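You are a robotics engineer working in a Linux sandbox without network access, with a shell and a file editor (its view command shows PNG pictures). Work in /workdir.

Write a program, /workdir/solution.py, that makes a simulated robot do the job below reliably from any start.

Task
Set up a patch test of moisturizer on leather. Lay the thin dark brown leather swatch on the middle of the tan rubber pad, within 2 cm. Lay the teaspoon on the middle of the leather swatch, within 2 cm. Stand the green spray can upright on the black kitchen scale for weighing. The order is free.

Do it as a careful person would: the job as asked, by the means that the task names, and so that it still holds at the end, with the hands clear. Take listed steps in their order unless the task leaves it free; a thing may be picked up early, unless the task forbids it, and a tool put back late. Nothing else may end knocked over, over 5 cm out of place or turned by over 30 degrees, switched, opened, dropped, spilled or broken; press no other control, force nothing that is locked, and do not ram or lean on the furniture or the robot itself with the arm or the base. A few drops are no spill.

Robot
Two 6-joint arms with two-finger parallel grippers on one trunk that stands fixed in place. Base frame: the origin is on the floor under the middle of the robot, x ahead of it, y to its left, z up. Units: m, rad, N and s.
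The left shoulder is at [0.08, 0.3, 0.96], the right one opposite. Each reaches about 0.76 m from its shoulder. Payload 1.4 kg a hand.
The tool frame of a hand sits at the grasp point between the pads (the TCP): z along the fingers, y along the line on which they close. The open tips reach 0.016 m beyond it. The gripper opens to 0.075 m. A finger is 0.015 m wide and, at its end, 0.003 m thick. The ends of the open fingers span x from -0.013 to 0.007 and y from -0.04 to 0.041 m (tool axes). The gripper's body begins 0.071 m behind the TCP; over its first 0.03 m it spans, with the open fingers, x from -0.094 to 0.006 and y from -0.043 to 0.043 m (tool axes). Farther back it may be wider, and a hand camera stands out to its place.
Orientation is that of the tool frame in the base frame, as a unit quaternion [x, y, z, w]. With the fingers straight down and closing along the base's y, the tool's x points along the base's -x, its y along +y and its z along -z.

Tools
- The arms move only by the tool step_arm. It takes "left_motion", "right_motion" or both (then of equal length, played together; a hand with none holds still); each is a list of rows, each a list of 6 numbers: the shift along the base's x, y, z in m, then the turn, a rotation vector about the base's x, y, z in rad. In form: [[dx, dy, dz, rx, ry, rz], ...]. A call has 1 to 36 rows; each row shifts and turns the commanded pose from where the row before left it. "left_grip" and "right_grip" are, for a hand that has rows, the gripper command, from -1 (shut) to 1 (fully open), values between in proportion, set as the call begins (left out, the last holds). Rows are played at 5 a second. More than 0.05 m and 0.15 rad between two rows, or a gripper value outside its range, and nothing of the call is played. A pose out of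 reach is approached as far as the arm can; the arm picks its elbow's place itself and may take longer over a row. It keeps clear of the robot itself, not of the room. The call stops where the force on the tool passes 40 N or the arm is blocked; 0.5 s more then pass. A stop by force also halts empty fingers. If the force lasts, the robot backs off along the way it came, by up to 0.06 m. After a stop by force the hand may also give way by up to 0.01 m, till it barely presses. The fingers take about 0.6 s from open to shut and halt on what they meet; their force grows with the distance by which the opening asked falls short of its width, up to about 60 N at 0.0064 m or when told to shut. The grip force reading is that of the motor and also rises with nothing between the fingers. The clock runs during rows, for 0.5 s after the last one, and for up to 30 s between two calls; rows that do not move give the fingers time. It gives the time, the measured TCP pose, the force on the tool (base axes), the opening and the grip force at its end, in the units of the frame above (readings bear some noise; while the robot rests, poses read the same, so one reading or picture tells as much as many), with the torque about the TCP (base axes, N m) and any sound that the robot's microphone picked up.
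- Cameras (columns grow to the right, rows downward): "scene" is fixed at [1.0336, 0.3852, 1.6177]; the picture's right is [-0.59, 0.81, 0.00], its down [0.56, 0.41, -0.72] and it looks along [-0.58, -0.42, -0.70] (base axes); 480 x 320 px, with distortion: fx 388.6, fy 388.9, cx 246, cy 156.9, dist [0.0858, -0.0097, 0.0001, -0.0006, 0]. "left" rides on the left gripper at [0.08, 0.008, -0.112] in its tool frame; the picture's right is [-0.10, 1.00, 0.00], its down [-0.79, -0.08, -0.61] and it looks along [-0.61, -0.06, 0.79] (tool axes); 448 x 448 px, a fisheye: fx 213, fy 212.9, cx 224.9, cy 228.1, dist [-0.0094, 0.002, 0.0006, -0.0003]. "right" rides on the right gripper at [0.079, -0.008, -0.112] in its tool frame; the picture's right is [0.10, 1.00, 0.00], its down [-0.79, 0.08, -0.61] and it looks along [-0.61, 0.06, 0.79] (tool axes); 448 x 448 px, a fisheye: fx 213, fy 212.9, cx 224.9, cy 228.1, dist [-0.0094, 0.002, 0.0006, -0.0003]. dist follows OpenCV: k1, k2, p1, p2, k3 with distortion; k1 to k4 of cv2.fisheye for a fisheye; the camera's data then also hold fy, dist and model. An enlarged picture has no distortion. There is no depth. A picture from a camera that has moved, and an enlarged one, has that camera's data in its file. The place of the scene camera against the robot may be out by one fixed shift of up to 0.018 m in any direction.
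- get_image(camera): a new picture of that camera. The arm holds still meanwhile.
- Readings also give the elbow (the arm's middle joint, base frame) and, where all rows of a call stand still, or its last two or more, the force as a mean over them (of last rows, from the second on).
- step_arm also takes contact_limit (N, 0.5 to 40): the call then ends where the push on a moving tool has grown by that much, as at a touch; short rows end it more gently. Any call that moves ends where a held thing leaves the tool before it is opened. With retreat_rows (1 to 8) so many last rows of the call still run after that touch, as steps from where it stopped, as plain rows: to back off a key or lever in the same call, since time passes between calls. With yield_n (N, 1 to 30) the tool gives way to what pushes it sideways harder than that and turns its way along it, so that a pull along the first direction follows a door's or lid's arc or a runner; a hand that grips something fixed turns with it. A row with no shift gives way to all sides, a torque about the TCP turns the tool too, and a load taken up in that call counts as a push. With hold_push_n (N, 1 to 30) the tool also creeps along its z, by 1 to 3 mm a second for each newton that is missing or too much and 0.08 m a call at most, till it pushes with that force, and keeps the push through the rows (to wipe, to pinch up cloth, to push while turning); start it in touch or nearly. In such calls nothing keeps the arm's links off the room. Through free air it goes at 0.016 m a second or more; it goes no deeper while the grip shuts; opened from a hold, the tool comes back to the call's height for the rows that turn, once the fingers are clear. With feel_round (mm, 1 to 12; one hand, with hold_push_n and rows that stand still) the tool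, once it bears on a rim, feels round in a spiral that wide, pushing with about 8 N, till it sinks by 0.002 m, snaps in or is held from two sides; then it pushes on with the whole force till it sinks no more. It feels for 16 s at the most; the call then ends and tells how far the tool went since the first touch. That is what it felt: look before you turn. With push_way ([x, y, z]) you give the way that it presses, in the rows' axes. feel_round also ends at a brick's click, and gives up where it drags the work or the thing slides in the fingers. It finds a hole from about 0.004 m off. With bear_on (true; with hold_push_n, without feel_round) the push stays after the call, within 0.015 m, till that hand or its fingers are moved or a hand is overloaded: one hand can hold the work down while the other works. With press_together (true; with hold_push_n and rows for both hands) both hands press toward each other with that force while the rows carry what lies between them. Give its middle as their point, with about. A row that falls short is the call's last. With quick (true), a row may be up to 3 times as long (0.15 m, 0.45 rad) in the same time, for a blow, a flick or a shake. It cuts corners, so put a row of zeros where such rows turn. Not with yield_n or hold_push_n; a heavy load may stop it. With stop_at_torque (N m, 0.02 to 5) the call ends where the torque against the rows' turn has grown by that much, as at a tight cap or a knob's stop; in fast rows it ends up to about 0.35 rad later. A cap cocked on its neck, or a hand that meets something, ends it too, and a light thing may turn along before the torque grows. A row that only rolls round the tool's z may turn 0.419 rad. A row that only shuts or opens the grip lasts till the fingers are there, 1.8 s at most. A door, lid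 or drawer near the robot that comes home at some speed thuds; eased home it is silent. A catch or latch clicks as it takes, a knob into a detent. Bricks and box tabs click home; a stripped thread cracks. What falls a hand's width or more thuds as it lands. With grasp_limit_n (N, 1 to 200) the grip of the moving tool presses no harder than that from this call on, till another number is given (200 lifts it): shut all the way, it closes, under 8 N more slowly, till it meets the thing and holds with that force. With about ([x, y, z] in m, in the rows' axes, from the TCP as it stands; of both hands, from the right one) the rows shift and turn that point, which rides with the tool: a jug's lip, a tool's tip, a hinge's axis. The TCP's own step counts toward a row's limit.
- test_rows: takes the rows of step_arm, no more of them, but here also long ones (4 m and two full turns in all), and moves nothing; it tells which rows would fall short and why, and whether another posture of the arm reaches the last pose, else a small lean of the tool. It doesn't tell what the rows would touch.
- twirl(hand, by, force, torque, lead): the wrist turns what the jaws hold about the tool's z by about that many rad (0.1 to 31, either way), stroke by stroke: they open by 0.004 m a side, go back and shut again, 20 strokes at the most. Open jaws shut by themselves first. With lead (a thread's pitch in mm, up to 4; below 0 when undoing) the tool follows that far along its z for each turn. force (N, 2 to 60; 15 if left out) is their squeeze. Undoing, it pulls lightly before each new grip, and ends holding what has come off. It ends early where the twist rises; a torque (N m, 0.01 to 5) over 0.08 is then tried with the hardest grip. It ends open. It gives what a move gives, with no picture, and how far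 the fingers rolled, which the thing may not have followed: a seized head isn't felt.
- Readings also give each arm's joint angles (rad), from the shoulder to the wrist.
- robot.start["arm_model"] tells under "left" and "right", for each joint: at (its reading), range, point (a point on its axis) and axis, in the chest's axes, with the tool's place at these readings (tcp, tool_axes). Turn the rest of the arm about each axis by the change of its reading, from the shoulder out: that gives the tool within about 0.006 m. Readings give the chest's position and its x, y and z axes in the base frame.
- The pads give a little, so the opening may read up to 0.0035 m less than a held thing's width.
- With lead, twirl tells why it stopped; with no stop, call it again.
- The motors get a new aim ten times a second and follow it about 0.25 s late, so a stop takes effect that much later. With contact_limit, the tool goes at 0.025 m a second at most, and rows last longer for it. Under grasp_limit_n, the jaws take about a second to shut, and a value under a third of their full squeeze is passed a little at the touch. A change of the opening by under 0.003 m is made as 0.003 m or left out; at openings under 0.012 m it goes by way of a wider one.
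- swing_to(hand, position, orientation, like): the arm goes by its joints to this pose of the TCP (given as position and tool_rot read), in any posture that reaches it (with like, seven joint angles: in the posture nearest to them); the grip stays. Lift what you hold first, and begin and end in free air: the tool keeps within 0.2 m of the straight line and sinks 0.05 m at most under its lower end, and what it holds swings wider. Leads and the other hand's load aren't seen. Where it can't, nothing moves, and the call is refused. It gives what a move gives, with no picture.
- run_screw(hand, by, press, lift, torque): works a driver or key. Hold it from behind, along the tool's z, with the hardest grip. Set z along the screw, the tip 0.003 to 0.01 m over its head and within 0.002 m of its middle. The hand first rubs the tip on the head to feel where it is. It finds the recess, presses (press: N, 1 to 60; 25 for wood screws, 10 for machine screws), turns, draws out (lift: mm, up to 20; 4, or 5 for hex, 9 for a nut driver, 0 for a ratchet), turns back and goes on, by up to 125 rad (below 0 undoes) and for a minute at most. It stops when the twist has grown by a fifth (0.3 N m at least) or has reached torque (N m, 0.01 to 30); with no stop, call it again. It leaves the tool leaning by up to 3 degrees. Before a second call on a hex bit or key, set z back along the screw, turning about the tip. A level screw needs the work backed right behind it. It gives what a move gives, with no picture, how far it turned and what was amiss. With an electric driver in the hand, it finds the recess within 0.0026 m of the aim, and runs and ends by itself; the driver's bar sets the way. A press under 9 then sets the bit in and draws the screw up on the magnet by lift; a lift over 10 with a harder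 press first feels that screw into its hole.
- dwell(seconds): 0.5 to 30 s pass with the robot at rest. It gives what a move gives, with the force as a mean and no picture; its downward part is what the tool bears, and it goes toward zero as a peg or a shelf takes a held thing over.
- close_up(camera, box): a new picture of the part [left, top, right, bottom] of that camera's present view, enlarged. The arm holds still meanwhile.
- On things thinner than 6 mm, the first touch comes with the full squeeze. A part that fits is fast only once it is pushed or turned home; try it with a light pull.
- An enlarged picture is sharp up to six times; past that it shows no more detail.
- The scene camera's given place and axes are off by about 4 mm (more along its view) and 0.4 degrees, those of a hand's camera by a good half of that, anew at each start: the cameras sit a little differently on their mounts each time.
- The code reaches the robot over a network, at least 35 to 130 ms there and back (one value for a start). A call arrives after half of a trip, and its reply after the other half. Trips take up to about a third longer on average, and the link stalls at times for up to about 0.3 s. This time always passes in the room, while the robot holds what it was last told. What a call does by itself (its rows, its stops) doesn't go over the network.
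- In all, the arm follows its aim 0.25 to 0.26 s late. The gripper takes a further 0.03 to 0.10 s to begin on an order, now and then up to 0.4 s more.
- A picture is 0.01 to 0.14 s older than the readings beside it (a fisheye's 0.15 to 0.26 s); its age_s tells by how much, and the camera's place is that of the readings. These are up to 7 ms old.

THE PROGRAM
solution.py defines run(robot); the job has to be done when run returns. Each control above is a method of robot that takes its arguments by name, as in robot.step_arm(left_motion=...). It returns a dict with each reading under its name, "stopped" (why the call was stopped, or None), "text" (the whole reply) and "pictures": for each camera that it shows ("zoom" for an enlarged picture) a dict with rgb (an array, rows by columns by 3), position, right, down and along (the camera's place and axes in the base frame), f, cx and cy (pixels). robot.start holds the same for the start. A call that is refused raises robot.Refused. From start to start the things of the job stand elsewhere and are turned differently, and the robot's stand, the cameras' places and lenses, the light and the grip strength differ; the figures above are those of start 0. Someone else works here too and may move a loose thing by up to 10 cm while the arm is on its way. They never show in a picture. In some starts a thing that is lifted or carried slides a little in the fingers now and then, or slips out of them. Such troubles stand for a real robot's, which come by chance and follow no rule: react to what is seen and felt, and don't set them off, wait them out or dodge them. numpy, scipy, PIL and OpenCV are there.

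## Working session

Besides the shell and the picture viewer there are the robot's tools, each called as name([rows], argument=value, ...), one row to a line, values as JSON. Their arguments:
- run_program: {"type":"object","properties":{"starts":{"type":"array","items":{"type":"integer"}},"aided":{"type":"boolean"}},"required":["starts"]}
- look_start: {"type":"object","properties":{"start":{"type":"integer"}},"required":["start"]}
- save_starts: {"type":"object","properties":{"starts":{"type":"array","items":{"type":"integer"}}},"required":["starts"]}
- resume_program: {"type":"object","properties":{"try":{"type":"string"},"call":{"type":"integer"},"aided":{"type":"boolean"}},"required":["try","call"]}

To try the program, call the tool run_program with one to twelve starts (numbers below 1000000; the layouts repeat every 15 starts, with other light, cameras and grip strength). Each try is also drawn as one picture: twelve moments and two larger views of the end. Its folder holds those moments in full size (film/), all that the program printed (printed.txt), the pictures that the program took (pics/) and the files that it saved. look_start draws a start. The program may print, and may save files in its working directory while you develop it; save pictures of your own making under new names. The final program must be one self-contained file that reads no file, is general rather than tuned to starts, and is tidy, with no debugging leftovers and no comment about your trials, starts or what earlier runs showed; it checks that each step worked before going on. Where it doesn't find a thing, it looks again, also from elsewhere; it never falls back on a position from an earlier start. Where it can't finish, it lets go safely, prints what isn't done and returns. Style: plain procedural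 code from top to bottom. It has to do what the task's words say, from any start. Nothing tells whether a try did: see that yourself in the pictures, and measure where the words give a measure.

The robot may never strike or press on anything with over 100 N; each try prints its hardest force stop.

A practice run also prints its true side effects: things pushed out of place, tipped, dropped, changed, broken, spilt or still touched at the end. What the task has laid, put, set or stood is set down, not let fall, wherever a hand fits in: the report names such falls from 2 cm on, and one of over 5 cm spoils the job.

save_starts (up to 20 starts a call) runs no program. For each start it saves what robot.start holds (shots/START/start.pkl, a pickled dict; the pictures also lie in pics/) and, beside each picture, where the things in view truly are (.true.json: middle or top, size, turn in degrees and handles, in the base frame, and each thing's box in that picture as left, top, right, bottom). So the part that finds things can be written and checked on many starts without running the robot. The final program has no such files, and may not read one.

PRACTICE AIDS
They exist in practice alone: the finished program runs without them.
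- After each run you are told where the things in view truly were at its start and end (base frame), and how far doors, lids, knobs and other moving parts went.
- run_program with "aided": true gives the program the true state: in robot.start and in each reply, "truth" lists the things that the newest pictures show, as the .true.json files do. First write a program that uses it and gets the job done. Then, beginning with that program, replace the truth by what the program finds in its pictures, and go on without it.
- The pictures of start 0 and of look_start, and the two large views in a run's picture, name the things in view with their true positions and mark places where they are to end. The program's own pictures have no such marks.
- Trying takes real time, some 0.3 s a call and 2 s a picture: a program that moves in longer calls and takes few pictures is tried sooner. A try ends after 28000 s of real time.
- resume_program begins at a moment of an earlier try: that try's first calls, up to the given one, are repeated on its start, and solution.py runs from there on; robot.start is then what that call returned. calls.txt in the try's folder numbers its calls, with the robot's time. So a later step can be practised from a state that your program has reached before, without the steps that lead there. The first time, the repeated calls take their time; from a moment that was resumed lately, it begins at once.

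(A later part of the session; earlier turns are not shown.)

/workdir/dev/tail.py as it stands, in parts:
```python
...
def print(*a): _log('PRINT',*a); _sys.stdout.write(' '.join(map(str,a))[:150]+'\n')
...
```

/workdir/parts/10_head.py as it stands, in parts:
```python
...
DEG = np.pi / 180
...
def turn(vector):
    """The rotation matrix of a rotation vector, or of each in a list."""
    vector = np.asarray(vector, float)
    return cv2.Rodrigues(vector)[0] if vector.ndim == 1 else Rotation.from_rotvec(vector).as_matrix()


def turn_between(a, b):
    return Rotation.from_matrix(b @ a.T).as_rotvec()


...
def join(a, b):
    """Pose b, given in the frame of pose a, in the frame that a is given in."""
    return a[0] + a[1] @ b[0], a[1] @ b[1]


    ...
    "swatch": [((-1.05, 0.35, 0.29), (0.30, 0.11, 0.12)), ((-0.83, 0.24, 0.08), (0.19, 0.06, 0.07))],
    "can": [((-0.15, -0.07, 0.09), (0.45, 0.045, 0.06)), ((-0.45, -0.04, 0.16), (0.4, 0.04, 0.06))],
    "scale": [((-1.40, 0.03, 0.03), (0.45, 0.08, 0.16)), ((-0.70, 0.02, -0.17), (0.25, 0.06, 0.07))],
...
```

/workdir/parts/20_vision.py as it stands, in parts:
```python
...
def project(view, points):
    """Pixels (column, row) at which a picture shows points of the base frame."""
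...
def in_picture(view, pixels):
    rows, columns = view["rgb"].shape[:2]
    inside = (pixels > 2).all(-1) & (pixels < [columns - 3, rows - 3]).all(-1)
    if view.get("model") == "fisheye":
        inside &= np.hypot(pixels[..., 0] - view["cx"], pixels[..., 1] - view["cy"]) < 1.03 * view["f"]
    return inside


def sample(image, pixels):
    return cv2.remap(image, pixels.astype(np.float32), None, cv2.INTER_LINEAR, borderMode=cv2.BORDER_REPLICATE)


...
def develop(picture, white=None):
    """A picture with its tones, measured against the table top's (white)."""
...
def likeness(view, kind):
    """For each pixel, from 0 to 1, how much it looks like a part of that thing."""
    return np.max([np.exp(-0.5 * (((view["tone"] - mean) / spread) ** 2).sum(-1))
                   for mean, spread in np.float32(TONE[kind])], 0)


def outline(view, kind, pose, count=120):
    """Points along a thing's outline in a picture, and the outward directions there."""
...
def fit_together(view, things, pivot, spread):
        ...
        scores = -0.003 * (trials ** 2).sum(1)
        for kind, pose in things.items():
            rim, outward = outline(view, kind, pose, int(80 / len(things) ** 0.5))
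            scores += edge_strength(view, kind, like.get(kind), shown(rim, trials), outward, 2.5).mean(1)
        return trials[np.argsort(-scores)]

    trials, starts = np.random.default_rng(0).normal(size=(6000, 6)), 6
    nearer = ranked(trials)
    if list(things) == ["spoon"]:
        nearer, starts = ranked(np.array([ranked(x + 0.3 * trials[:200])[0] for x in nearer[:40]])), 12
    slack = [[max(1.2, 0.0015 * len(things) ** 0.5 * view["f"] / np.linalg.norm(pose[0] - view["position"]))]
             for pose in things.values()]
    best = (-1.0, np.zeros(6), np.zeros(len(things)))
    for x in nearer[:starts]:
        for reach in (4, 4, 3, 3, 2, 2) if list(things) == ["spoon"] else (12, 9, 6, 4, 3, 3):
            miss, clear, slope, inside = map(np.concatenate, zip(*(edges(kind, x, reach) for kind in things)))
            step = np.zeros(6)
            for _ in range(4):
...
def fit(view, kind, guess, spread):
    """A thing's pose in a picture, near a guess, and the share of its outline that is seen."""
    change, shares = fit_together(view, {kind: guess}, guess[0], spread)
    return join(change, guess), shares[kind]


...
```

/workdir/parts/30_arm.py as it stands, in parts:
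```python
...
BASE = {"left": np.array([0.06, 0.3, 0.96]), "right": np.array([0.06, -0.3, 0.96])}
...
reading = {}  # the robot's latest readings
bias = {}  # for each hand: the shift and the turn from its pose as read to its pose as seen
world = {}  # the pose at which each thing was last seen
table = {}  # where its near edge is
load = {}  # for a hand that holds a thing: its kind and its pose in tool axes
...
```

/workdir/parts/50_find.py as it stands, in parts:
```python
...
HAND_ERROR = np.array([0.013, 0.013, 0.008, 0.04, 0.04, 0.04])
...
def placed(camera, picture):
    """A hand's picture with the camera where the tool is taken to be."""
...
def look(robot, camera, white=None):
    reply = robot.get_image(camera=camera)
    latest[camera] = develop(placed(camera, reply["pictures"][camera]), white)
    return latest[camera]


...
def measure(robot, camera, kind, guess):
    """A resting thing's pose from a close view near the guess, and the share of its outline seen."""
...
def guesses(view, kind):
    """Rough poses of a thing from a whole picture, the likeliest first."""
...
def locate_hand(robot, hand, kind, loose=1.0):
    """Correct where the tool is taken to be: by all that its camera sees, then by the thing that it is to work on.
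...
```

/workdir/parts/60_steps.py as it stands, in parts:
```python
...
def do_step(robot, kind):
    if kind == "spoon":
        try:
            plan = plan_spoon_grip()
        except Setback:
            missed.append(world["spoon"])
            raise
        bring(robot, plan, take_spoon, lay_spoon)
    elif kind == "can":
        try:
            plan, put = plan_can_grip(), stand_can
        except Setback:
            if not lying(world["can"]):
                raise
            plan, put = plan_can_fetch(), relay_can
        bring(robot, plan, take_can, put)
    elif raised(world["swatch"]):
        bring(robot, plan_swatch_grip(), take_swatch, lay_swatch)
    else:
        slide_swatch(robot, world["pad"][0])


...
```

```bash
cd /workdir && cat dev/t50.py; echo ------; cat dev/t52.py; echo -----; cat dev/tail.py; echo ----; cat dev/ed.py; cat dev/job.sh; cat runs/060_start908/printed.txt
```

```text
import json,sys,glob
from PIL import Image
for f in sorted(glob.glob('/workdir/parts/*.py')): exec(open(f).read())
D='/workdir/runs/055_start816/pics/'
def pic(n):
    j=json.load(open(D+n+'.json')); j={k:np.array(v) if k in('position','right','down','along') else v for k,v in j.items()}
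    j['rgb']=np.array(Image.open(D+n+'.png').convert('RGB')); return j
M=np.array([[0.10,1.0,0],[-0.79,0.08,-0.61],[-0.61,0.06,0.79]]); U,_,Vt=np.linalg.svd(M); M=U@Vt
class R:
    def get_image(s,camera): return {'pictures':{camera:s.p}}
    def close_up(s,**k): return {'pictures':{'zoom':s.p}}
r=R()
f0=fit_together
def fit_together(v,t,p,s):
    c,q=f0(v,t,p,s); L.append({k:round(x,2) for k,x in q.items()}); return c,q
for drop in (0,1):
    print('without scale' if drop else 'as is')
    bias.update({h:(np.zeros(3),np.eye(3)) for h in BASE})
    world.update(pad=(np.array([.426,.099,TABLE]),turn(22*DEG*UP)),scale=(np.array([.701,-.091,TABLE]),np.eye(3)),can=(np.array([.45,-.282,TABLE]),np.eye(3)))
    world['swatch']=(np.array([.427,.106,PAD_TOP]),turn(7*DEG*UP))
    if drop: world.pop('scale'); world.pop('pad'); world.pop('swatch')
    for sc,z,hs,reset in [('043','047',('051','055','061'),0),('076','080',('084','087','093'),1),('099','103',('107','110','113'),0),('127','131',('135','138','142'),1),('148','152',('156','160','165'),0)]:
        L=[]; r.p=pic(sc+'_scene'); look(r,'scene'); r.p=pic(z+'_zoom'); world['can']=measure(r,'scene','can',world['can'])[0]
        for h,loose in zip(hs,(1,.4,.2)):
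            L=[]; r.p=p=pic(h+'_right'); A=np.array([p['right'],p['down'],p['along']]).T@M
            reading['right_position']=p['position']-A@[0.079,-0.008,-0.112]; reading['right_tool_rot']=Rotation.from_matrix(A).as_quat()
            try: locate_hand(r,'right','can',loose)
            except Setback as e: print(e)
            print(' ',h,np.round(world['can'][0]*1e3),'readz',round(reading['right_position'][2]*1e3),'bias',np.round(bias['right'][0]*1e3),np.round(turn_between(np.eye(3),bias['right'][1])/DEG,1),L)
        bias['right']=(bias['right'][0]*(1-reset),np.eye(3))
------
import sys,glob,pickle
for f in sorted(glob.glob('/workdir/parts/*.py')): exec(open(f).read())
ims=[]
for a in sys.argv[1:]:
    run,ids=a.split(':'); F=pickle.load(open(f'/workdir/runs/{run}/fits.pkl','rb'))
    for i in map(int,ids.split(',')):
        f=F[i]; v=develop(f['view'],f['view']['white']); im=cv2.resize(v['rgb'][...,::-1],None,fx=1.5,fy=1.5,interpolation=cv2.INTER_CUBIC); txt=''
        for things,col in ((f['things'],(0,0,255)),({'can':f['things']['can']},(0,255,0))):
            c,s=fit_together(v,things,f['pivot'],f['spread']); seen,sh=fit(v,'can',join(c,things['can']),(0.003,0.003,0.002,0.004,0.004,0.01)); txt+=f' {s["can"]:.2f}/{sh:.2f}'
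            for u in project(v,outline(v,'can',seen,70)[0]): cv2.circle(im,(int(round(1.5*u[0]+.25)),int(round(1.5*u[1]+.25))),1,col,-1)
        im=im[:500,190:500].copy()
        cv2.putText(im,f"{run[-3:]} #{i}"+txt,(4,490),0,.5,(0,255,255),1); ims.append(im)
while len(ims)%5: ims.append(ims[0]*0)
cv2.imwrite('/workdir/dev/m.png',np.vstack([np.hstack(ims[i:i+5]) for i in range(0,len(ims),5)]))
-----

# ---- development logging ----
import sys as _sys, pickle as _pickle, traceback as _tb
_LOG=open('log.txt','w'); _FITS=[]; _T={}
_NAME={'pad':'silicone swatch pad','swatch':'dry leather swatch','can':'aloe moisturizer spray','scale':'kitchen scale pan','spoon':'teaspoon','pot':'cotton bud pot'}
def _log(*a): _LOG.write(' '.join(str(x) for x in a)+'\n'); _LOG.flush()
def _mm(v): return '['+' '.join(f'{x*1e3:.0f}' for x in v)+']'
def _who():
    n=[f.name for f in _tb.extract_stack()[:-2] if not f.name.startswith(('_','<')) and f.name not in('run','play','fit','dropping','do_step','bring','carry')]
    return '>'.join(n[-3:])
_fit0=fit_together
def fit_together(view,things,pivot,spread):
    c,s=_fit0(view,things,pivot,spread); cam={'fisheye':'hand','radial':'scene',None:'zoom'}[view.get('model')]
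    if cam!='scene':
        p=c[0]+c[1]@pivot
        _log(f'  fit#{len(_FITS)} {cam} {_who()}',*[f'{k}={q:.2f}' for k,q in s.items()],f'at {_mm(p)} d={_mm(p-pivot)} rot={np.round(turn_between(np.eye(3),c[1])/DEG,1)}')
        _FITS.append(dict(view={k:v for k,v in view.items() if k!='tone'},things=dict(things),pivot=pivot,spread=spread,change=c,shares=s,who=_who()))
    return c,s
_bf0=between_fingers
def between_fingers(h,p):
    r=_bf0(h,p); _log('  between',round(r*1e3,1)); return r
class _R:
    def __init__(s,r):
        s._r=r; s.start=dict(r.start); s.Refused=r.Refused; s.n=0
        if 'scene' not in s.start.get('pictures',{}): s.start['pictures']=r.get_image(camera='scene')['pictures']
        s.rng=np.random.default_rng(int(s.start['pictures']['scene']['rgb'].sum())+_CFG.get('seed',0)); s.drop=list(_CFG.get('drop',()))
    def dropping(s,f,k):
        h=[h for h in BASE if h+'_motion' in k][0]
        if h in load and load[h][0]=='can' and 'topple' in s.drop and _who().endswith('travel'):
            s.drop.remove('topple'); a=heading(tool(h)[1][:,2])+s.rng.uniform(-1.2,1.2); w=np.cross(UP,level(a))*0.12; _log('TOPPLE',a)
            f(**{h+'_motion':[[*map(float,level(a)*0.012-0.004*UP),*map(float,w)]]*3}); f(**{h+'_motion':[[0]*6]*4,h+'_grip':1})
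            f(**{h+'_motion':[[*map(float,-level(a)*0.01+0.025*UP),0,0,0]]*4})
            r=f(**{h+'_motion':[[0]*6]*4,h+'_grip':-1}); r['stopped']='test drop'; return r
        if h in load and load[h][0] in s.drop and _who().endswith('travel') and len(k[h+'_motion'])>6:
            kind=load[h][0]; s.drop.remove(kind); rows=k[h+'_motion']; n=1+int(s.rng.uniform(*_CFG.get('when',(0,1)))*(len(rows)-4))
            f(**{h+'_motion':rows[:n]}); _log('DROP',kind,n,len(rows))
            f(**{h+'_motion':rows[n:n+2],h+'_grip':2*(gap(h)+{'can':0.004,'swatch':0.07,'spoon':0.008}[kind])/OPEN-1})
            r=f(**{h+'_motion':[[0]*6]*4,h+'_grip':-1}); r['stopped']='test drop'; return r
        return f(**k)
    def __getattr__(s,n):
        f=getattr(s._r,n)
        def _g(**k):
            r=s.dropping(f,k) if n=='step_arm' else f(**k); s.n+=1
            if n=='step_arm':
                for h in BASE:
                    if h+'_motion' in k:
                        m=np.array(k[h+'_motion']); ex=[l for l in r['text'].split('\n') if not l.startswith(('left_','right_','chest','clock')) and 'allow a turn' not in l]
                        _log(f"c{s.n} t{r['clock']} {_who()} {h[0]} n{len(m)} d={_mm(m.sum(0)[:3])} p={_mm(np.array(r[h+'_position'])+bias[h][0])} z={r[h+'_position'][2]:.4f} F={r.get(h+'_mean force',r[h+'_wrist_force'])} gap={r[h+'_finger_gap']}/{r[h+'_finger_force']}",r['stopped'] or '',*ex)
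            for t in r.get('truth') or []:
                for kk,nn in _NAME.items():
                    if t['name']==nn:
                        v=(t.get('centre',t.get('top')),t.get('yaw'),t.get('tilt'),t.get('foot_top_z'))
                        if _T.get(kk)!=v: _T[kk]=v; _log('    TRUE',kk,*v)
            return r
        return _g
_cs0=can_standings
def can_standings(hand,in_hand,blocks,lean,doubt):
    return [] if lean<_CFG.get('lean',0)*DEG and not doubt else _cs0(hand,in_hand,blocks,lean,doubt)
_ps0=plan_can_standing
def plan_can_standing(hand,in_hand,start,doubt=0.0,**k):
    r=_ps0(hand,in_hand,start,doubt,**k)
    if not doubt: _log('  PLAN',_mm(r[1][0]-scale_pan()),'lean',round(np.degrees(np.arccos(min(1,r[1][1][2,2]))),1),'tool',_mm(join(r[1],inverse(in_hand))[0]),'pan',_mm(scale_pan()),'bias',_mm(bias[hand][0]),np.round(turn_between(np.eye(3),bias[hand][1])/DEG,1),'inhand',_mm(in_hand[0]))
    return r
_begin0=begin
def begin(robot):
    _begin0(robot)
    if 'pot' in _CFG: world['pot']=(np.array([*_CFG['pot'],TABLE]),np.eye(3))
_find0=find
def find(robot,camera,kind):
    p=_find0(robot,camera,kind)
    if 'confirm' not in _who(): _log('FOUND',camera,kind,p and (_mm(p[0]),round(heading(p[1][:,0])/DEG)))
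    if camera=='scene' and kind in _CFG.get('blind',()): _CFG['blind'].remove(kind); return None
    return p
_m0=measure
def measure(robot,camera,kind,guess):
    r=_m0(robot,camera,kind,guess)
    if kind=='can' and 'confirm' in _who(): _log('CONF',round(r[1],2),round(1e3*apart(r[0][0],world[kind][0])))
    return r
_run0=run
_job0=do_step
class _End(BaseException): pass
def do_step(robot,kind):
    _log('JOB',kind,{k:_mm(v[0]) for k,v in world.items()})
    if kind in _CFG.get('stop',()): raise _End()
    if kind in _CFG.get('fool',()):
        _CFG['fool'].remove(kind); world[kind]=moved(world[kind],robot.rng.uniform(.04,.09)*level(robot.rng.uniform(1.5,4.8))); _log('FOOL',_mm(world[kind][0]))
    _job0(robot,kind)
def print(*a): _log('PRINT',*a); _sys.stdout.write(' '.join(map(str,a))[:150]+'\n')
def run(robot):
    for k in _CFG.get('skip',()): PLACE.pop(k)
    try: _run0(_R(robot))
    except _End: pass
    except Exception:
        _log(_tb.format_exc()); _sys.stdout.write(_tb.format_exc()[-300:])
    finally:
        _log('bias',{h:(_mm(b[0])) for h,b in bias.items()})
        _pickle.dump(_FITS,open('fits.pkl','wb'))
----
def sub(f,a,b,n=1):
    s=open(f).read(); assert s.count(a)>=1,(f,a); open(f,'w').write(s.replace(a,b) if n==0 else s.replace(a,b,n))
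def cut(f,a,b,new):
    s=open(f).read(); i=s.index(a); j=s.index(b,i) if b else len(s); open(f,'w').write(s[:i]+new+s[j:])
H,V,A,P,F,S=['/workdir/parts/'+n for n in ('10_head.py','20_vision.py','30_arm.py','40_plan.py','50_find.py','60_steps.py')]
#!/bin/bash
# job.sh RUN n-th job, max lines, kinds whose truth is shown
awk -v k=$2 '/^JOB/{n++} n==k' /workdir/runs/$1/log.txt | grep -v "survey>\|park>\|confirm>" | awk -v t="${4:-can}" '!/TRUE/ || $2 ~ t' | sed 's/ z=[0-9.]*//; s/ t[0-9.]* / /; s/take_[a-z]*>//; s/stand_can>//; s/lay_[a-z]*>//; s/; the commanded.*//' | cut -c1-${5:-135} | head -${3:-60}
the right hand has missed the can
```

```bash
cd /workdir && ls runs/060_start908 runs/060_start908/pics | tr '\n' ' ' | sed 's/[0-9a-z_]*\.json//g' | tr -s ' '; echo; sed -n 84,140p runs/060_start908/calls.txt | cut -c1-160
```

```text
runs/060_start908: calls.txt film film.png pics printed.txt solution.py runs/060_start908/pics: 000_left.png 000_right.png 000_scene.png 006_scene.png 007_zoom.png 008_zoom.png 009_zoom.png 011_zoom.png 012_zoom.png 013_zoom.png 014_zoom.png 015_zoom.png 016_zoom.png 017_zoom.png 022_zoom.png 023_left.png 027_zoom.png 030_zoom.png 031_scene.png 032_zoom.png 033_zoom.png 034_zoom.png 035_zoom.png 036_zoom.png 037_zoom.png 039_zoom.png 040_zoom.png 041_zoom.png 042_zoom.png 043_zoom.png 044_zoom.png 045_zoom.png 046_zoom.png 047_zoom.png 049_zoom.png 050_zoom.png 059_zoom.png 060_scene.png 061_zoom.png 062_zoom.png 063_zoom.png 064_zoom.png 065_zoom.png 066_zoom.png 067_zoom.png 068_left.png 069_zoom.png 072_zoom.png 073_scene.png 074_zoom.png 075_zoom.png 076_zoom.png 077_zoom.png 078_zoom.png 079_zoom.png 080_zoom.png 081_zoom.png 084_zoom.png 091_scene.png 092_zoom.png 093_zoom.png 094_zoom.png 095_zoom.png 096_zoom.png 099_zoom.png 100_right.png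 104_zoom.png 105_right.png 110_right.png 118_scene.png 119_zoom.png 120_zoom.png 121_zoom.png 122_zoom.png 123_zoom.png 127_zoom.png 128_right.png 131_zoom.png 132_right.png 137_right.png 143_zoom.png 144_right.png 145_zoom.png 160_zoom.png 165_scene.png 166_zoom.png 167_zoom.png 168_zoom.png 169_zoom.png 170_zoom.png 173_left.png 177_left.png 187_left.png 190_left.png 204_left.png 209_left.png 212_left.png 213_left.png 226_scene.png 227_zoom.png 228_zoom.png 229_zoom.png 230_zoom.png 231_zoom.png 232_zoom.png 233_zoom.png 234_zoom.png 235_zoom.png 236_zoom.png 237_zoom.png 238_zoom.png 239_zoom.png 240_zoom.png 241_zoom.png 242_zoom.png 243_zoom.png 
84 90.7 s step_arm
85 90.8 s close_up
86 91.1 s get_image
87 93.5 s step_arm
88 94.6 s step_arm
89 95.5 s step_arm
90 95.6 s close_up
91 95.9 s get_image
92 97.3 s step_arm
93 98.3 s step_arm
94 100.1 s step_arm
95 100.2 s get_image
96 101.5 s step_arm
97 103.9 s step_arm
98 105.3 s step_arm
99 107.3 s step_arm
100 111.1 s step_arm
101 111.2 s get_image
102 111.3 s close_up
103 111.6 s close_up
104 111.9 s close_up
105 112.5 s close_up
106 112.7 s close_up
107 117.5 s step_arm
108 118.4 s step_arm
109 118.5 s close_up
110 118.8 s get_image
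111 120.6 s step_arm
112 121.6 s step_arm
113 121.7 s close_up
114 121.9 s get_image
115 123.3 s step_arm
116 124.3 s step_arm
117 126.0 s step_arm
118 126.1 s get_image
119 128.7 s step_arm
120 130.1 s step_arm
121 131.6 s step_arm
122 137.0 s step_arm
123 137.1 s close_up
124 137.5 s get_image
125 137.9 s close_up
126 139.3 s step_arm
127 140.3 s step_arm
128 141.3 s step_arm
129 142.3 s step_arm
130 143.3 s step_arm
131 144.2 s step_arm
132 145.2 s step_arm
133 146.2 s step_arm
134 147.2 s step_arm
135 148.2 s step_arm
136 149.2 s step_arm
137 150.2 s step_arm
138 150.2 s close_up
139 151.9 s step_arm
140 153.9 s step_arm
```

```bash
cd /workdir && cat > dev/t56.py <<'E'
import json,sys,glob
from PIL import Image
for f in sorted(glob.glob('/workdir/parts/*.py')): exec(open(f).read())
D='/workdir/runs/060_start908/pics/'
def pic(n):
    j=json.load(open(D+n+'.json')); j={k:np.array(v) if k in('position','right','down','along') else v for k,v in j.items()}
    j['rgb']=np.array(Image.open(D+n+'.png').convert('RGB')); return j
M=np.array([[0.10,1.0,0],[-0.79,0.08,-0.61],[-0.61,0.06,0.79]]); U,_,Vt=np.linalg.svd(M); M=U@Vt
class R:
    def get_image(s,camera): return {'pictures':{camera:s.p}}
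    def close_up(s,**k): return {'pictures':{'zoom':s.p}}
r=R(); L=[]
f0=fit_together
def fit_together(v,t,p,s):
    c,q=f0(v,t,p,s); L.append({k:round(x,2) for k,x in q.items()}); return c,q
bias.update({h:(np.zeros(3),np.eye(3)) for h in BASE}); table['edge']=0.3
ims=[]
for sc,z,hs in [('091','095',('100','105','110')),('118','122',('128','132','137'))]:
    r.p=pic(sc+'_scene'); v=look(r,'scene')
    for kind in ('pad','can'):
        g=guesses(v,kind)[0]; world[kind]=g
    r.p=pic(z+'_zoom'); world['can'],s=measure(r,'scene','can',world['can']); print('scene',world['can'][0],s)
    for h,loose in zip(hs,(1,.4,.2)):
        L=[]; r.p=p=pic(h+'_right'); A=np.array([p['right'],p['down'],p['along']]).T@M
        reading['right_position']=p['position']-A@[0.079,-0.008,-0.112]; reading['right_tool_rot']=Rotation.from_matrix(A).as_quat()
        v0=placed('right',p)
        try: locate_hand(r,'right','can',loose)
        except Setback as e: print(e)
        print(' ',h,np.round(world['can'][0]*1e3),'read',np.round(reading['right_position']*1e3),'bias',np.round(bias['right'][0]*1e3),np.round(turn_between(np.eye(3),bias['right'][1])/DEG,1),L)
        v1=placed('right',p); im=p['rgb'][...,::-1].copy()
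        for v,col in ((v0,(0,0,255)),(v1,(0,255,0))):
            for u in project(v,outline(v,'can',world['can'],70)[0]): cv2.circle(im,(int(round(u[0])),int(round(u[1]))),1,col,-1)
        ims.append(im)
    bias['right']=(np.zeros(3),np.eye(3))
cv2.imwrite('/workdir/dev/m.png',np.vstack([np.hstack(ims[:3]),np.hstack(ims[3:])]))
E
python3 dev/t56.py
```

```text
scene [ 0.58284374 -0.36786181  0.914     ] 0.838384747505188
  100 [ 583. -368.  914.] read [ 483. -356. 1056.] bias [-29.  12.   4.] [2.6 0.1 1.1] [{'can': 0.66}, {'can': 0.6}]
  105 [ 583. -368.  914.] read [ 558. -372. 1026.] bias [-33.   9.   4.] [2.2 0.1 0.8] [{'can': 0.51}, {'can': 0.5}]
  110 [ 583. -368.  914.] read [ 616. -375. 1030.] bias [-38.   3.   2.] [2.  0.2 0.4] [{'can': 0.58}, {'can': 0.52}]
scene [ 0.58702947 -0.36091597  0.914     ] 0.866610586643219
  128 [ 587. -361.  914.] read [ 487. -347. 1049.] bias [17. 11. -9.] [2.1 0.1 1.6] [{'can': 0.72}, {'can': 0.74}]
  132 [ 587. -361.  914.] read [ 515. -363. 1041.] bias [15. 14. -8.] [ 2.2 -0.6  1.7] [{'can': 0.67}, {'can': 0.67}]
  137 [ 587. -361.  914.] read [ 570. -373. 1041.] bias [ 16.  13. -12.] [ 2.  -0.4  1.7] [{'can': 0.76}, {'can': 0.75}]
```

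View /workdir/dev/m.png

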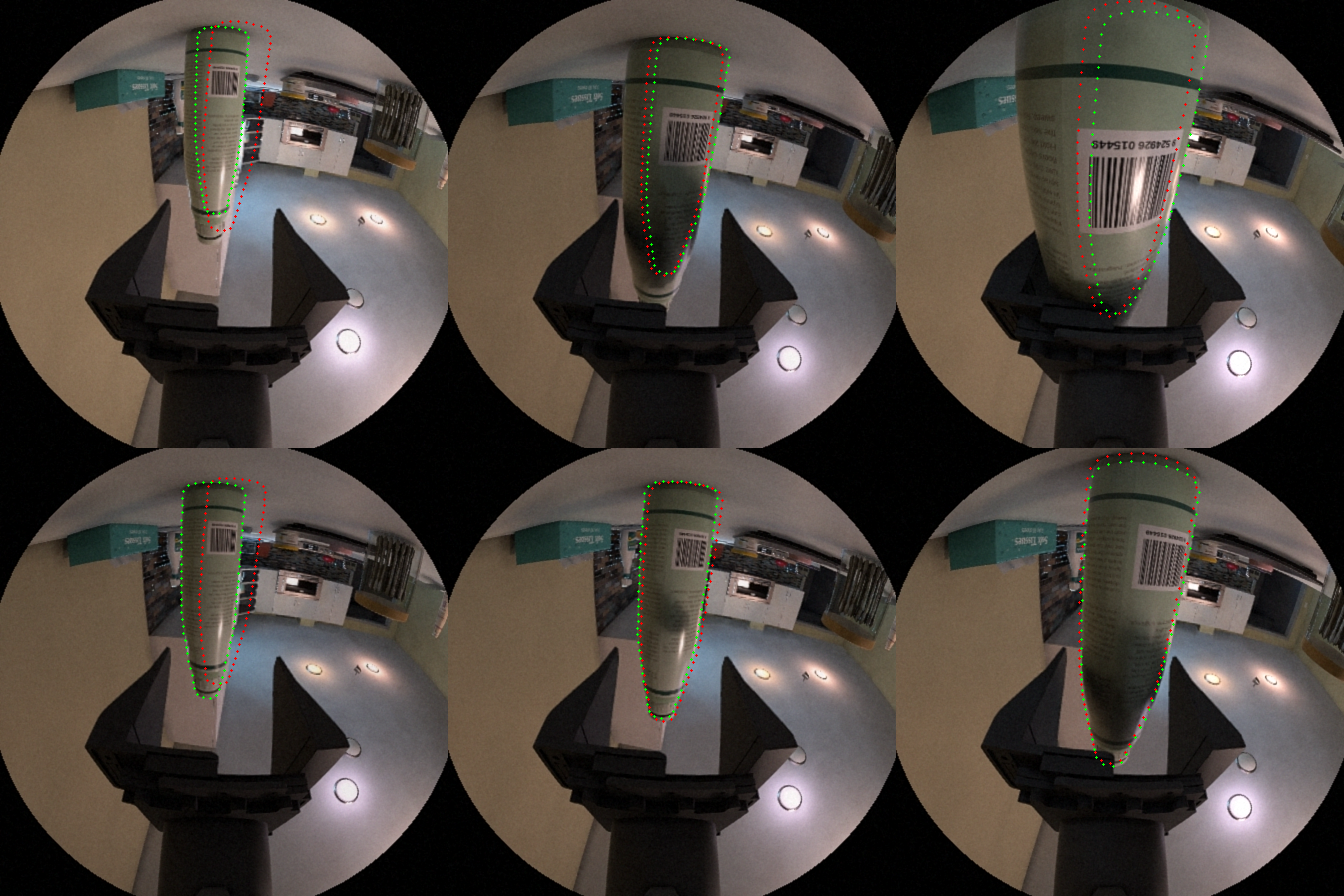

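```bash
cd /workdir && cat dev/t54.py; ls runs/*/fits.pkl | wc -l; ls -la dev/can_views.pkl; python3 - <<'E'
import pickle
V=pickle.load(open('/workdir/dev/can_views.pkl','rb')); print(type(V),len(V)); 
x=V[0]; print(type(x)); print([type(a) if not isinstance(a,(str,int,float)) else a for a in x] if not isinstance(x,dict) else x.keys())
E
```

```text
import sys,glob,pickle,collections
from multiprocessing import Pool
for f in sorted(glob.glob('/workdir/parts/*.py')): exec(open(f).read())
cv2.setNumThreads(1)
def one(p):
    try: F=pickle.load(open(p,'rb'))
    except Exception: return []
    out=[]; rng=np.random.default_rng(len(F))
    for n,f in enumerate(F):
        if 'locate_hand' not in f['who'] or 'take_can' not in f['who'] or abs(f['spread'][0]/f['spread'][2]-13/8)>.01: continue
        v=develop(f['view'],f['view']['white']); can=f['things']['can']; res=[]
        others={k:q for k,q in f['things'].items() if k!='can' and (v['position'][2]-q[0][2])>.21*apart(v['position'],q[0])}
        off=moved(can,rng.uniform(.04,.1)*level(rng.uniform(0,7))); ref=None
        for g,oth in ((can,others),(off,others),(off,f['things'])):
            c,s=fit_together(v,dict(oth,can=g),f['pivot'],f['spread']); seen,sh=fit(v,'can',join(c,g),(0.003,0.003,0.002,0.004,0.004,0.01))
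            mid=seen[0]+.118*seen[1][:,2]; ref=mid if ref is None else ref
            res+=[max(sh,s['can']),np.linalg.norm(mid-ref)]
        out.append((p.split('/')[-2],n,round(f['spread'][0]/.013,1),lying(can),res))
    return out
if __name__=='__main__':
    P=sorted(glob.glob('/workdir/runs/*/fits.pkl'))[-150:]
    with Pool(2) as pool: O=[o for r in pool.map(one,P) for o in r]
    for l in (1,.4,.2):
        a=np.array([o[4] for o in O if o[2]==l]); 
        print(l,len(a),'lowest',np.sort(a[:,0])[:16].round(2))
        for j in (2,4): print('   wrong',np.sort(a[a[:,j+1]>.012,j])[::-1][:60:4].round(2), (a[:,j+1]>.012).sum())
    print([(o[0][:3]+o[0][9:],o[1],float(o[2]),bool(o[3]),round(o[4][0],2)) for o in O if o[4][0]<.62])
201
-rw-r--r-- 1 agent agent 32573123 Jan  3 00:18 dev/can_views.pkl
<class 'list'> 54
<class 'dict'>
dict_keys(['view', 'things', 'pivot', 'spread', 'change', 'shares', 'who', 'run', 'i'])
```

```bash
cd /workdir && cat > dev/t57.py <<'E'
import sys,glob,pickle,time,inspect
from multiprocessing import Pool
SRC=''.join(open(f).read() for f in sorted(glob.glob('/workdir/parts/*.py')))
exec(SRC)
cv2.setNumThreads(1)
out=[]
for p in sorted(glob.glob('/workdir/runs/*/fits.pkl')):
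    try: F=pickle.load(open(p,'rb'))
    except Exception: continue
    for n,f in enumerate(F):
        if 'who' not in f or 'things' not in f or 'locate_hand' not in f['who'] or 'take_can' not in f['who'] or abs(f['spread'][0]/f['spread'][2]-13/8)>.01: continue
        f['name']=p.split('/')[-2]+':%d'%n; out.append(f)
print(len(out), sum(abs(f['spread'][0]-.013)<1e-6 for f in out))
exec(open('/workdir/dev/t56.py').read().split('f0=fit_together')[0].split('exec(open(f).read())')[1])
bias.update({h:(np.zeros(3),np.eye(3)) for h in BASE})
p=pic('100_right'); v=develop(p); del v['tone']
out.append(dict(view=v,things={'can':(np.array([.583,-.368,.914]),np.eye(3))},pivot=v['position'],spread=HAND_ERROR,name='908'))
pickle.dump(out,open('/workdir/dev/canlooks.pkl','wb'))
v=develop(p); f=out[-1]
for src in (SRC, SRC.replace('''    if list(things) == ["spoon"]:
        nearer, starts''','''    if len(things) == 1:
        nearer, starts''')):
    G={}; exec(src,G); t=time.time()
    c,s=G['fit_together'](v,f['things'],f['pivot'],f['spread']); print(s,join(c,f['things']['can'])[0],time.time()-t)
E
python3 dev/t57.py
```

```text
444 148Traceback (most recent call last):
  File "/workdir/dev/t57.py", line 16, in <module>
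    p=pic('100_right'); v=develop(p); del v['tone']
  File "<string>", line 4, in pic
NameError: name 'json' is not defined. Did you forget to import 'json'?
```

```bash
cd /workdir && sed -i '1a import json\nfrom PIL import Image' dev/t57.py && python3 dev/t57.py
```

```text
444 148
{'can': 0.6534077525138855} [ 0.61157434 -0.38942422  0.91146021] 0.23566699028015137
{'can': 0.6583291292190552} [ 0.6112784  -0.38947722  0.91147445] 0.4791452884674072
```

```bash
cd /workdir && cat > dev/t58.py <<'E'
import sys,glob,pickle,time
SRC=''.join(open(f).read() for f in sorted(glob.glob('/workdir/parts/*.py')))
exec(SRC)
f=pickle.load(open('/workdir/dev/canlooks.pkl','rb'))[-1]
v=develop(f['view'],f['view']['white'])
for x in (.55,.56,.57,.583,.6):
    g=(np.array([x,-.376,.92]),np.eye(3)); c,s=fit_together(v,{'can':g},f['pivot'],f['spread']); print(x,s,join(c,g)[0],turn_between(np.eye(3),c[1])/DEG)
like=likeness(v,'can')
print(v['white']); 
for col in range(180,252,4): print(col,v['tone'][100,col].round(2),like[100,col].round(2), v['tone'][130,col].round(2),like[130,col].round(2))
im=np.hstack([v['rgb'][...,::-1],np.dstack([np.uint8(like*255)]*3)]); cv2.imwrite('/workdir/dev/m.png',cv2.resize(im,None,fx=1.5,fy=1.5))
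E
python3 dev/t58.py
```

```text
0.55 {'can': 0.6900844573974609} [ 0.56547561 -0.38627831  0.92323635] [-1.47386877  1.19724479 -0.68028803]
0.56 {'can': 0.6925126314163208} [ 0.565993   -0.38635736  0.92311149] [-1.46363998  1.12554085 -0.83558511]
0.57 {'can': 0.6747352480888367} [ 0.56647089 -0.38643117  0.92299085] [-1.45278642  1.03513097 -0.97945726]
0.583 {'can': 0.6605733633041382} [ 0.56714099 -0.38653821  0.92283307] [-1.44149275  0.92273968 -1.15725991]
0.6 {'can': 0.6404101252555847} [ 0.61096729 -0.38929959  0.91188108] [-2.44377698  0.39668209 -0.63538328]
[4.825928   0.0879271  0.03650379]
180 [ 0.14  0.01 -0.01] 0.04 [-0.    0.05  0.04] 0.02
184 [-0.19  0.01  0.11] 0.24 [-0.23  0.06  0.15] 0.04
188 [-0.52  0.02  0.24] 0.14 [-0.56  0.02  0.29] 0.03
192 [-0.57 -0.01  0.25] 0.23 [-0.6   0.03  0.25] 0.06
196 [-0.52 -0.02  0.21] 0.62 [-0.58  0.01  0.2 ] 0.32
200 [-0.42 -0.04  0.21] 0.74 [-0.45 -0.01  0.19] 0.65
204 [-0.27 -0.04  0.17] 0.9 [-0.28 -0.03  0.15] 0.85
208 [-0.23 -0.05  0.16] 0.85 [-0.24 -0.03  0.13] 0.74
212 [-0.15 -0.04  0.14] 0.71 [-0.19 -0.03  0.14] 0.73
216 [-0.1  -0.06  0.15] 0.62 [-0.14 -0.02  0.12] 0.55
220 [-0.06 -0.05  0.13] 0.71 [-0.1  -0.    0.12] 0.35
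224 [-0.01 -0.03  0.12] 0.6 [-0.01 -0.01  0.11] 0.36
228 [ 0.06 -0.05  0.12] 0.73 [-0.01 -0.01  0.12] 0.37
232 [ 0.07 -0.04  0.12] 0.65 [ 0.08 -0.03  0.11] 0.56
236 [ 0.1  -0.04  0.12] 0.54 [ 0.11 -0.03  0.09] 0.59
240 [ 0.12 -0.03  0.11] 0.58 [ 0.41 -0.1   0.01] 0.15
244 [-0.43 -0.11 -0.02] 0.12 [ 0.45 -0.09 -0.06] 0.02
248 [-0.43 -0.21 -0.13] 0.0 [-0.75 -0.11 -0.11] 0.0
```

View /workdir/dev/m.png

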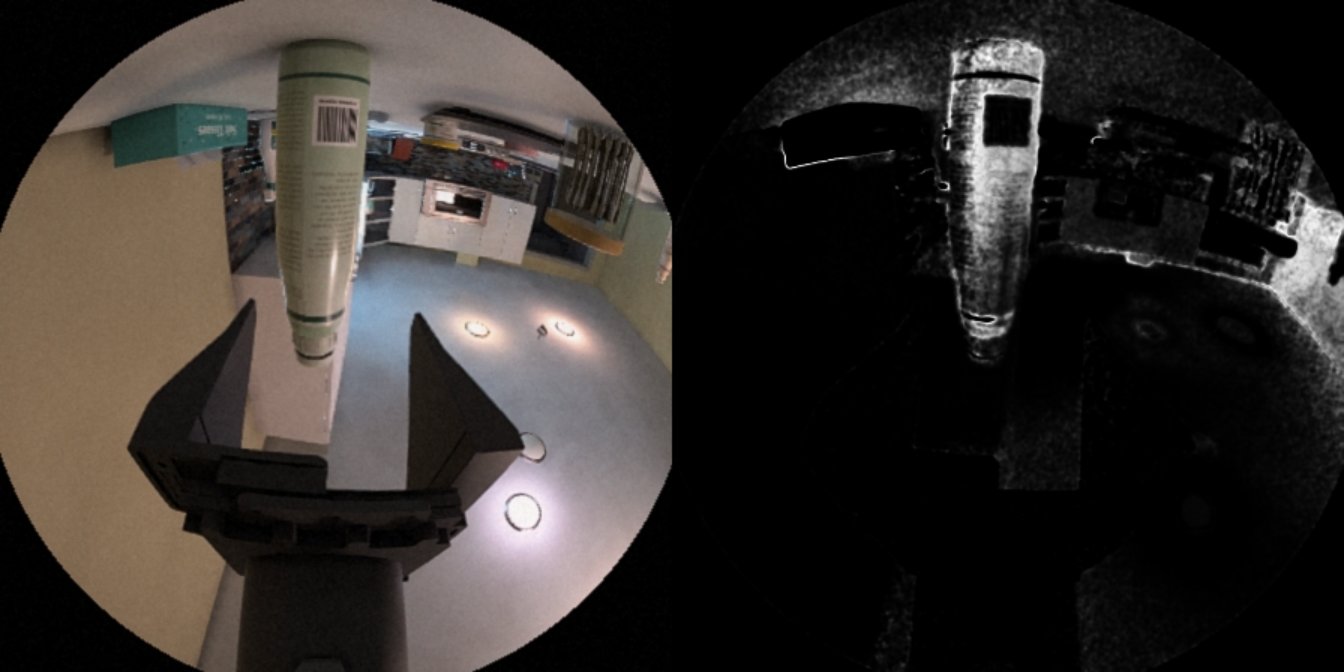

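```bash
cd /workdir && cat > dev/t59.py <<'E'
import sys,glob,pickle,time
SRC=''.join(open(f).read() for f in sorted(glob.glob('/workdir/parts/*.py')))
exec(SRC)
Fs=pickle.load(open('/workdir/dev/canlooks.pkl','rb'))
IN=[];OUT=[]
for f in Fs:
    v=develop(f['view'],f['view']['white']); g=f['things']['can']
    if f['name']=='908': g=(np.array([.56,-.376,.92]),np.eye(3))
    c,s=fit_together(v,{'can':g},f['pivot'],f['spread']); seen,sh=fit(v,'can',join(c,g),(0.003,0.003,0.002,0.004,0.004,0.01))
    f['ref']=seen; f['sh']=sh
    rim,o=outline(v,'can',seen); px=project(v,rim); ok=in_picture(v,px)
    if sh>.6:
        IN.append(sample(v['tone'],(px-3*o)[None])[0][ok]); OUT.append(sample(v['tone'],(px+4*o)[None])[0][ok])
pickle.dump(Fs,open('/workdir/dev/canlooks.pkl','wb')); pickle.dump((IN,OUT),open('/workdir/dev/cantones.pkl','wb'))
I=np.vstack(IN);O=np.vstack(OUT)
print(np.percentile(I,[2,10,25,50,75,90,98],axis=0).round(2))
for lo in np.arange(-2,0.6,.3):
    m=(I[:,0]>lo)&(I[:,0]<lo+.3); print(round(lo,1),m.sum(),np.percentile(I[m,1],[16,50,84]).round(2),np.percentile(I[m,2],[16,50,84]).round(2),likeness({'tone':I[m]},'can').mean().round(2))
print(likeness({'tone':I},'can').mean(),likeness({'tone':O},'can').mean())
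ims=[]
for f in sorted(Fs,key=lambda f:f['sh'])[:24]:
    v=f['view']; im=v['rgb'][...,::-1].copy()
    for u in project(v,outline(v,'can',f['ref'],60)[0]): cv2.circle(im,(int(round(u[0])),int(round(u[1]))),1,(0,255,0),-1)
    im=im[:340,110:350].copy(); cv2.putText(im,f"{f['name'][:3]}{f['name'][9:]} {f['sh']:.2f} {f['spread'][0]/.013:.1f}",(2,335),0,.5,(0,255,255),1); ims.append(im)
cv2.imwrite('/workdir/dev/m.png',np.vstack([np.hstack(ims[i:i+8]) for i in range(0,24,8)]))
E
time python3 dev/t59.py
```

```text
[[-1.63 -0.13 -0.1 ]
 [-0.95 -0.1   0.02]
 [-0.65 -0.07  0.07]
 [-0.41 -0.03  0.12]
 [-0.1   0.01  0.17]
 [ 0.1   0.03  0.21]
 [ 0.24  0.07  0.24]]
-2.0 557 [-0.1  -0.05  0.02] [-0.1  -0.05  0.02] 0.0
-1.7 835 [-0.1  -0.03  0.04] [-0.08 -0.02  0.15] 0.0
-1.4 1595 [-0.09 -0.03  0.05] [0.03 0.15 0.2 ] 0.05
-1.1 4915 [-0.09 -0.06  0.03] [0.08 0.16 0.21] 0.19
-0.8 12464 [-0.09 -0.03  0.03] [0.1  0.16 0.22] 0.37
-0.5 14352 [-0.09 -0.03  0.02] [0.08 0.14 0.21] 0.49
-0.2 11499 [-0.08 -0.04  0.  ] [0.03 0.09 0.11] 0.56
0.1 4978 [-0.05 -0.01  0.01] [0.02 0.05 0.09] 0.3
0.4 19 [-0.02  0.03  0.05] [-0.09  0.01  0.07] 0.04
0.4017389 0.059355494
real	3m8.763s
user	3m3.837s
sys	0m14.102s
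```

View /workdir/dev/m.png

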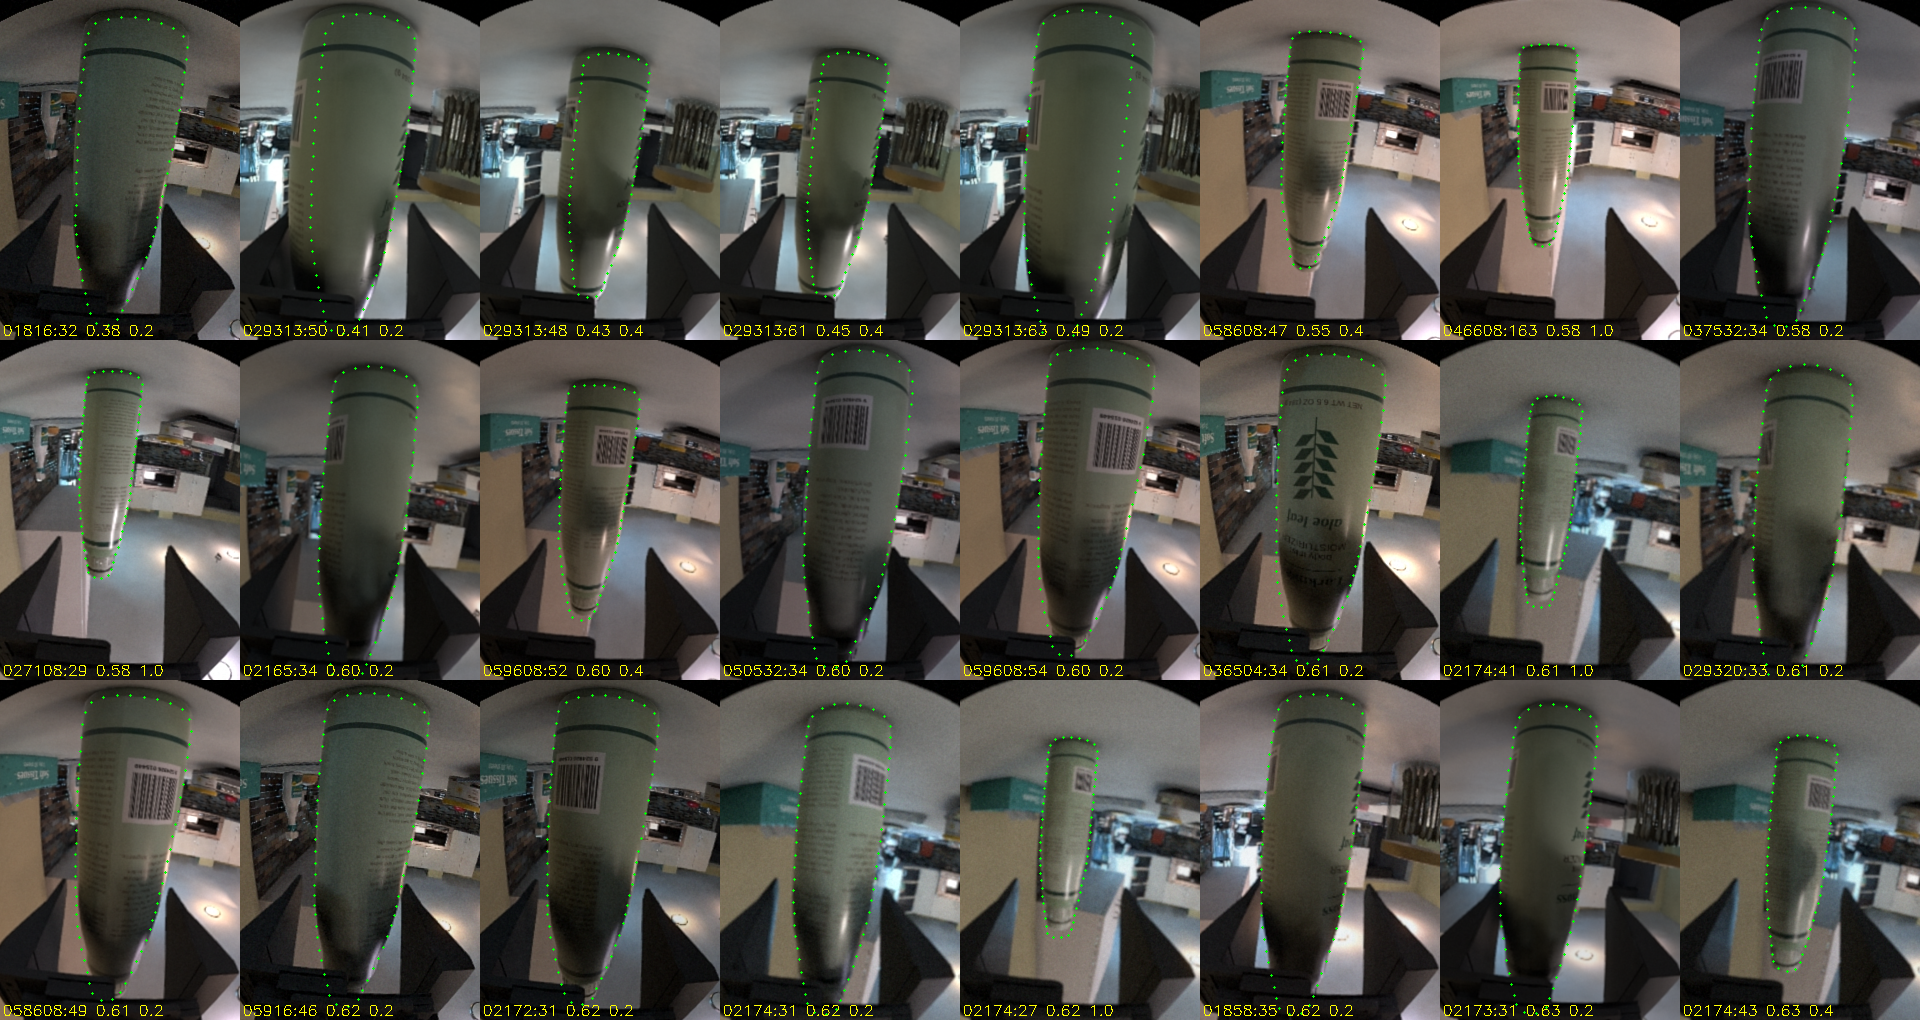

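```bash
cd /workdir && cat > dev/t60.py <<'E'
import sys,glob,pickle,time
from multiprocessing import Pool
SRC=''.join(open(f).read() for f in sorted(glob.glob('/workdir/parts/*.py')))
exec(SRC); cv2.setNumThreads(1)
def rep(s,a,b): assert a in s,a; return s.replace(a,b)
T0='((-0.45, -0.04, 0.16), (0.4, 0.04, 0.06))]'
V={'cur':lambda s:s,
 'tone':lambda s:rep(s,T0,T0[:-1]+', ((-0.6, 0.02, 0.22), (0.35, 0.03, 0.05))]'),
 'wide':lambda s:rep(s,T0,'((-0.55, -0.03, 0.18), (0.4, 0.06, 0.07))]'),
 'sharp':lambda s:rep(s,'''    if kind == "spoon":
        near, far''','''    if kind == "can":
        step = np.maximum(step - 0.04 * span, 0)
    if kind == "spoon":
        near, far'''),
 'starts':lambda s:rep(s,'''    if list(things) == ["spoon"]:
        nearer, starts''','''    if len(things) == 1:
        nearer, starts'''),
}
Fs=[f for f in pickle.load(open('/workdir/dev/canlooks.pkl','rb')) if abs(f['spread'][0]-.013)<1e-6]
Fs+=Fs[-1:]*5
GS={}
for name in sys.argv[1:]:
    s=SRC
    for n in name.split('+'): s=V[n](s)
    GS[name]={}; exec(s,GS[name])
def one(i):
    f=Fs[i]; v=develop(f['view'],f['view']['white']); rng=np.random.default_rng(i); out=[]; ref=f['ref']; m0=ref[0]+.118*ref[1][:,2]
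    for k in range(2):
        e=rng.normal(size=6)*HAND_ERROR*1.25; A=turn(e[3:]); g=(f['pivot']+e[:3]+A@(ref[0]-f['pivot']),A@ref[1]); row=[]
        for G in GS.values():
            c,s=G['fit_together'](v,{'can':g},f['pivot'],f['spread']); seen=join(c,g)
            row.append((np.linalg.norm(seen[0]+.118*seen[1][:,2]-m0),s['can']))
        out.append(row)
    return out
if __name__=='__main__':
    with Pool(2) as pool: O=np.array([o for r in pool.map(one,range(len(Fs))) for o in r])
    for j,n in enumerate(GS):
        bad=O[:,j,0]>.01; print(n,'bad',bad.sum(),'of',len(bad),'908:',bad[-12:].sum(),'median err',np.median(O[:,j,0]).round(4),'right lowest',np.sort(O[~bad,j,1])[:12:2].round(2),'wrong top',np.sort(O[bad,j,1])[::-1][:10].round(2),np.sort(O[bad,j,0])[::-1][:10].round(3))
E
export OMP_NUM_THREADS=1 OPENBLAS_NUM_THREADS=1; time python3 dev/t60.py cur tone wide sharp starts tone+sharp tone+sharp+starts
```

```text
cur bad 10 of 308 908: 1 median err 0.0009 right lowest [0.54 0.58 0.61 0.62 0.62 0.63] wrong top [0.87 0.7  0.7  0.67 0.65 0.61 0.56 0.55 0.47 0.33] [0.066 0.045 0.025 0.025 0.023 0.022 0.02  0.019 0.019 0.013]
tone bad 11 of 308 908: 0 median err 0.0013 right lowest [0.64 0.65 0.65 0.66 0.67 0.68] wrong top [0.87 0.76 0.7  0.69 0.63 0.63 0.63 0.62 0.56 0.48] [0.066 0.026 0.025 0.025 0.025 0.024 0.024 0.022 0.019 0.019]
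wide bad 8 of 308 908: 0 median err 0.0015 right lowest [0.6  0.62 0.63 0.64 0.65 0.65] wrong top [0.87 0.73 0.71 0.71 0.63 0.52 0.49 0.28] [0.069 0.025 0.025 0.024 0.024 0.022 0.019 0.019]
sharp bad 11 of 308 908: 0 median err 0.0009 right lowest [0.54 0.56 0.59 0.59 0.61 0.61] wrong top [0.88 0.84 0.69 0.68 0.67 0.62 0.58 0.55 0.55 0.54] [0.052 0.025 0.025 0.023 0.023 0.022 0.022 0.02  0.019 0.019]
starts bad 5 of 308 908: 1 median err 0.0008 right lowest [0.54 0.58 0.6  0.61 0.62 0.62] wrong top [0.7  0.65 0.6  0.55 0.54] [0.045 0.025 0.022 0.019 0.011]
tone+sharp bad 11 of 308 908: 0 median err 0.0013 right lowest [0.62 0.64 0.65 0.65 0.66 0.67] wrong top [0.9  0.89 0.77 0.75 0.68 0.62 0.6  0.59 0.54 0.48] [0.05  0.026 0.025 0.025 0.024 0.024 0.022 0.022 0.019 0.016]
tone+sharp+starts bad 3 of 308 908: 0 median err 0.0013 right lowest [0.62 0.64 0.65 0.65 0.67 0.68] wrong top [0.9  0.68 0.58] [0.025 0.019 0.013]
real	4m42.921s
user	8m38.412s
sys	0m24.693s
```

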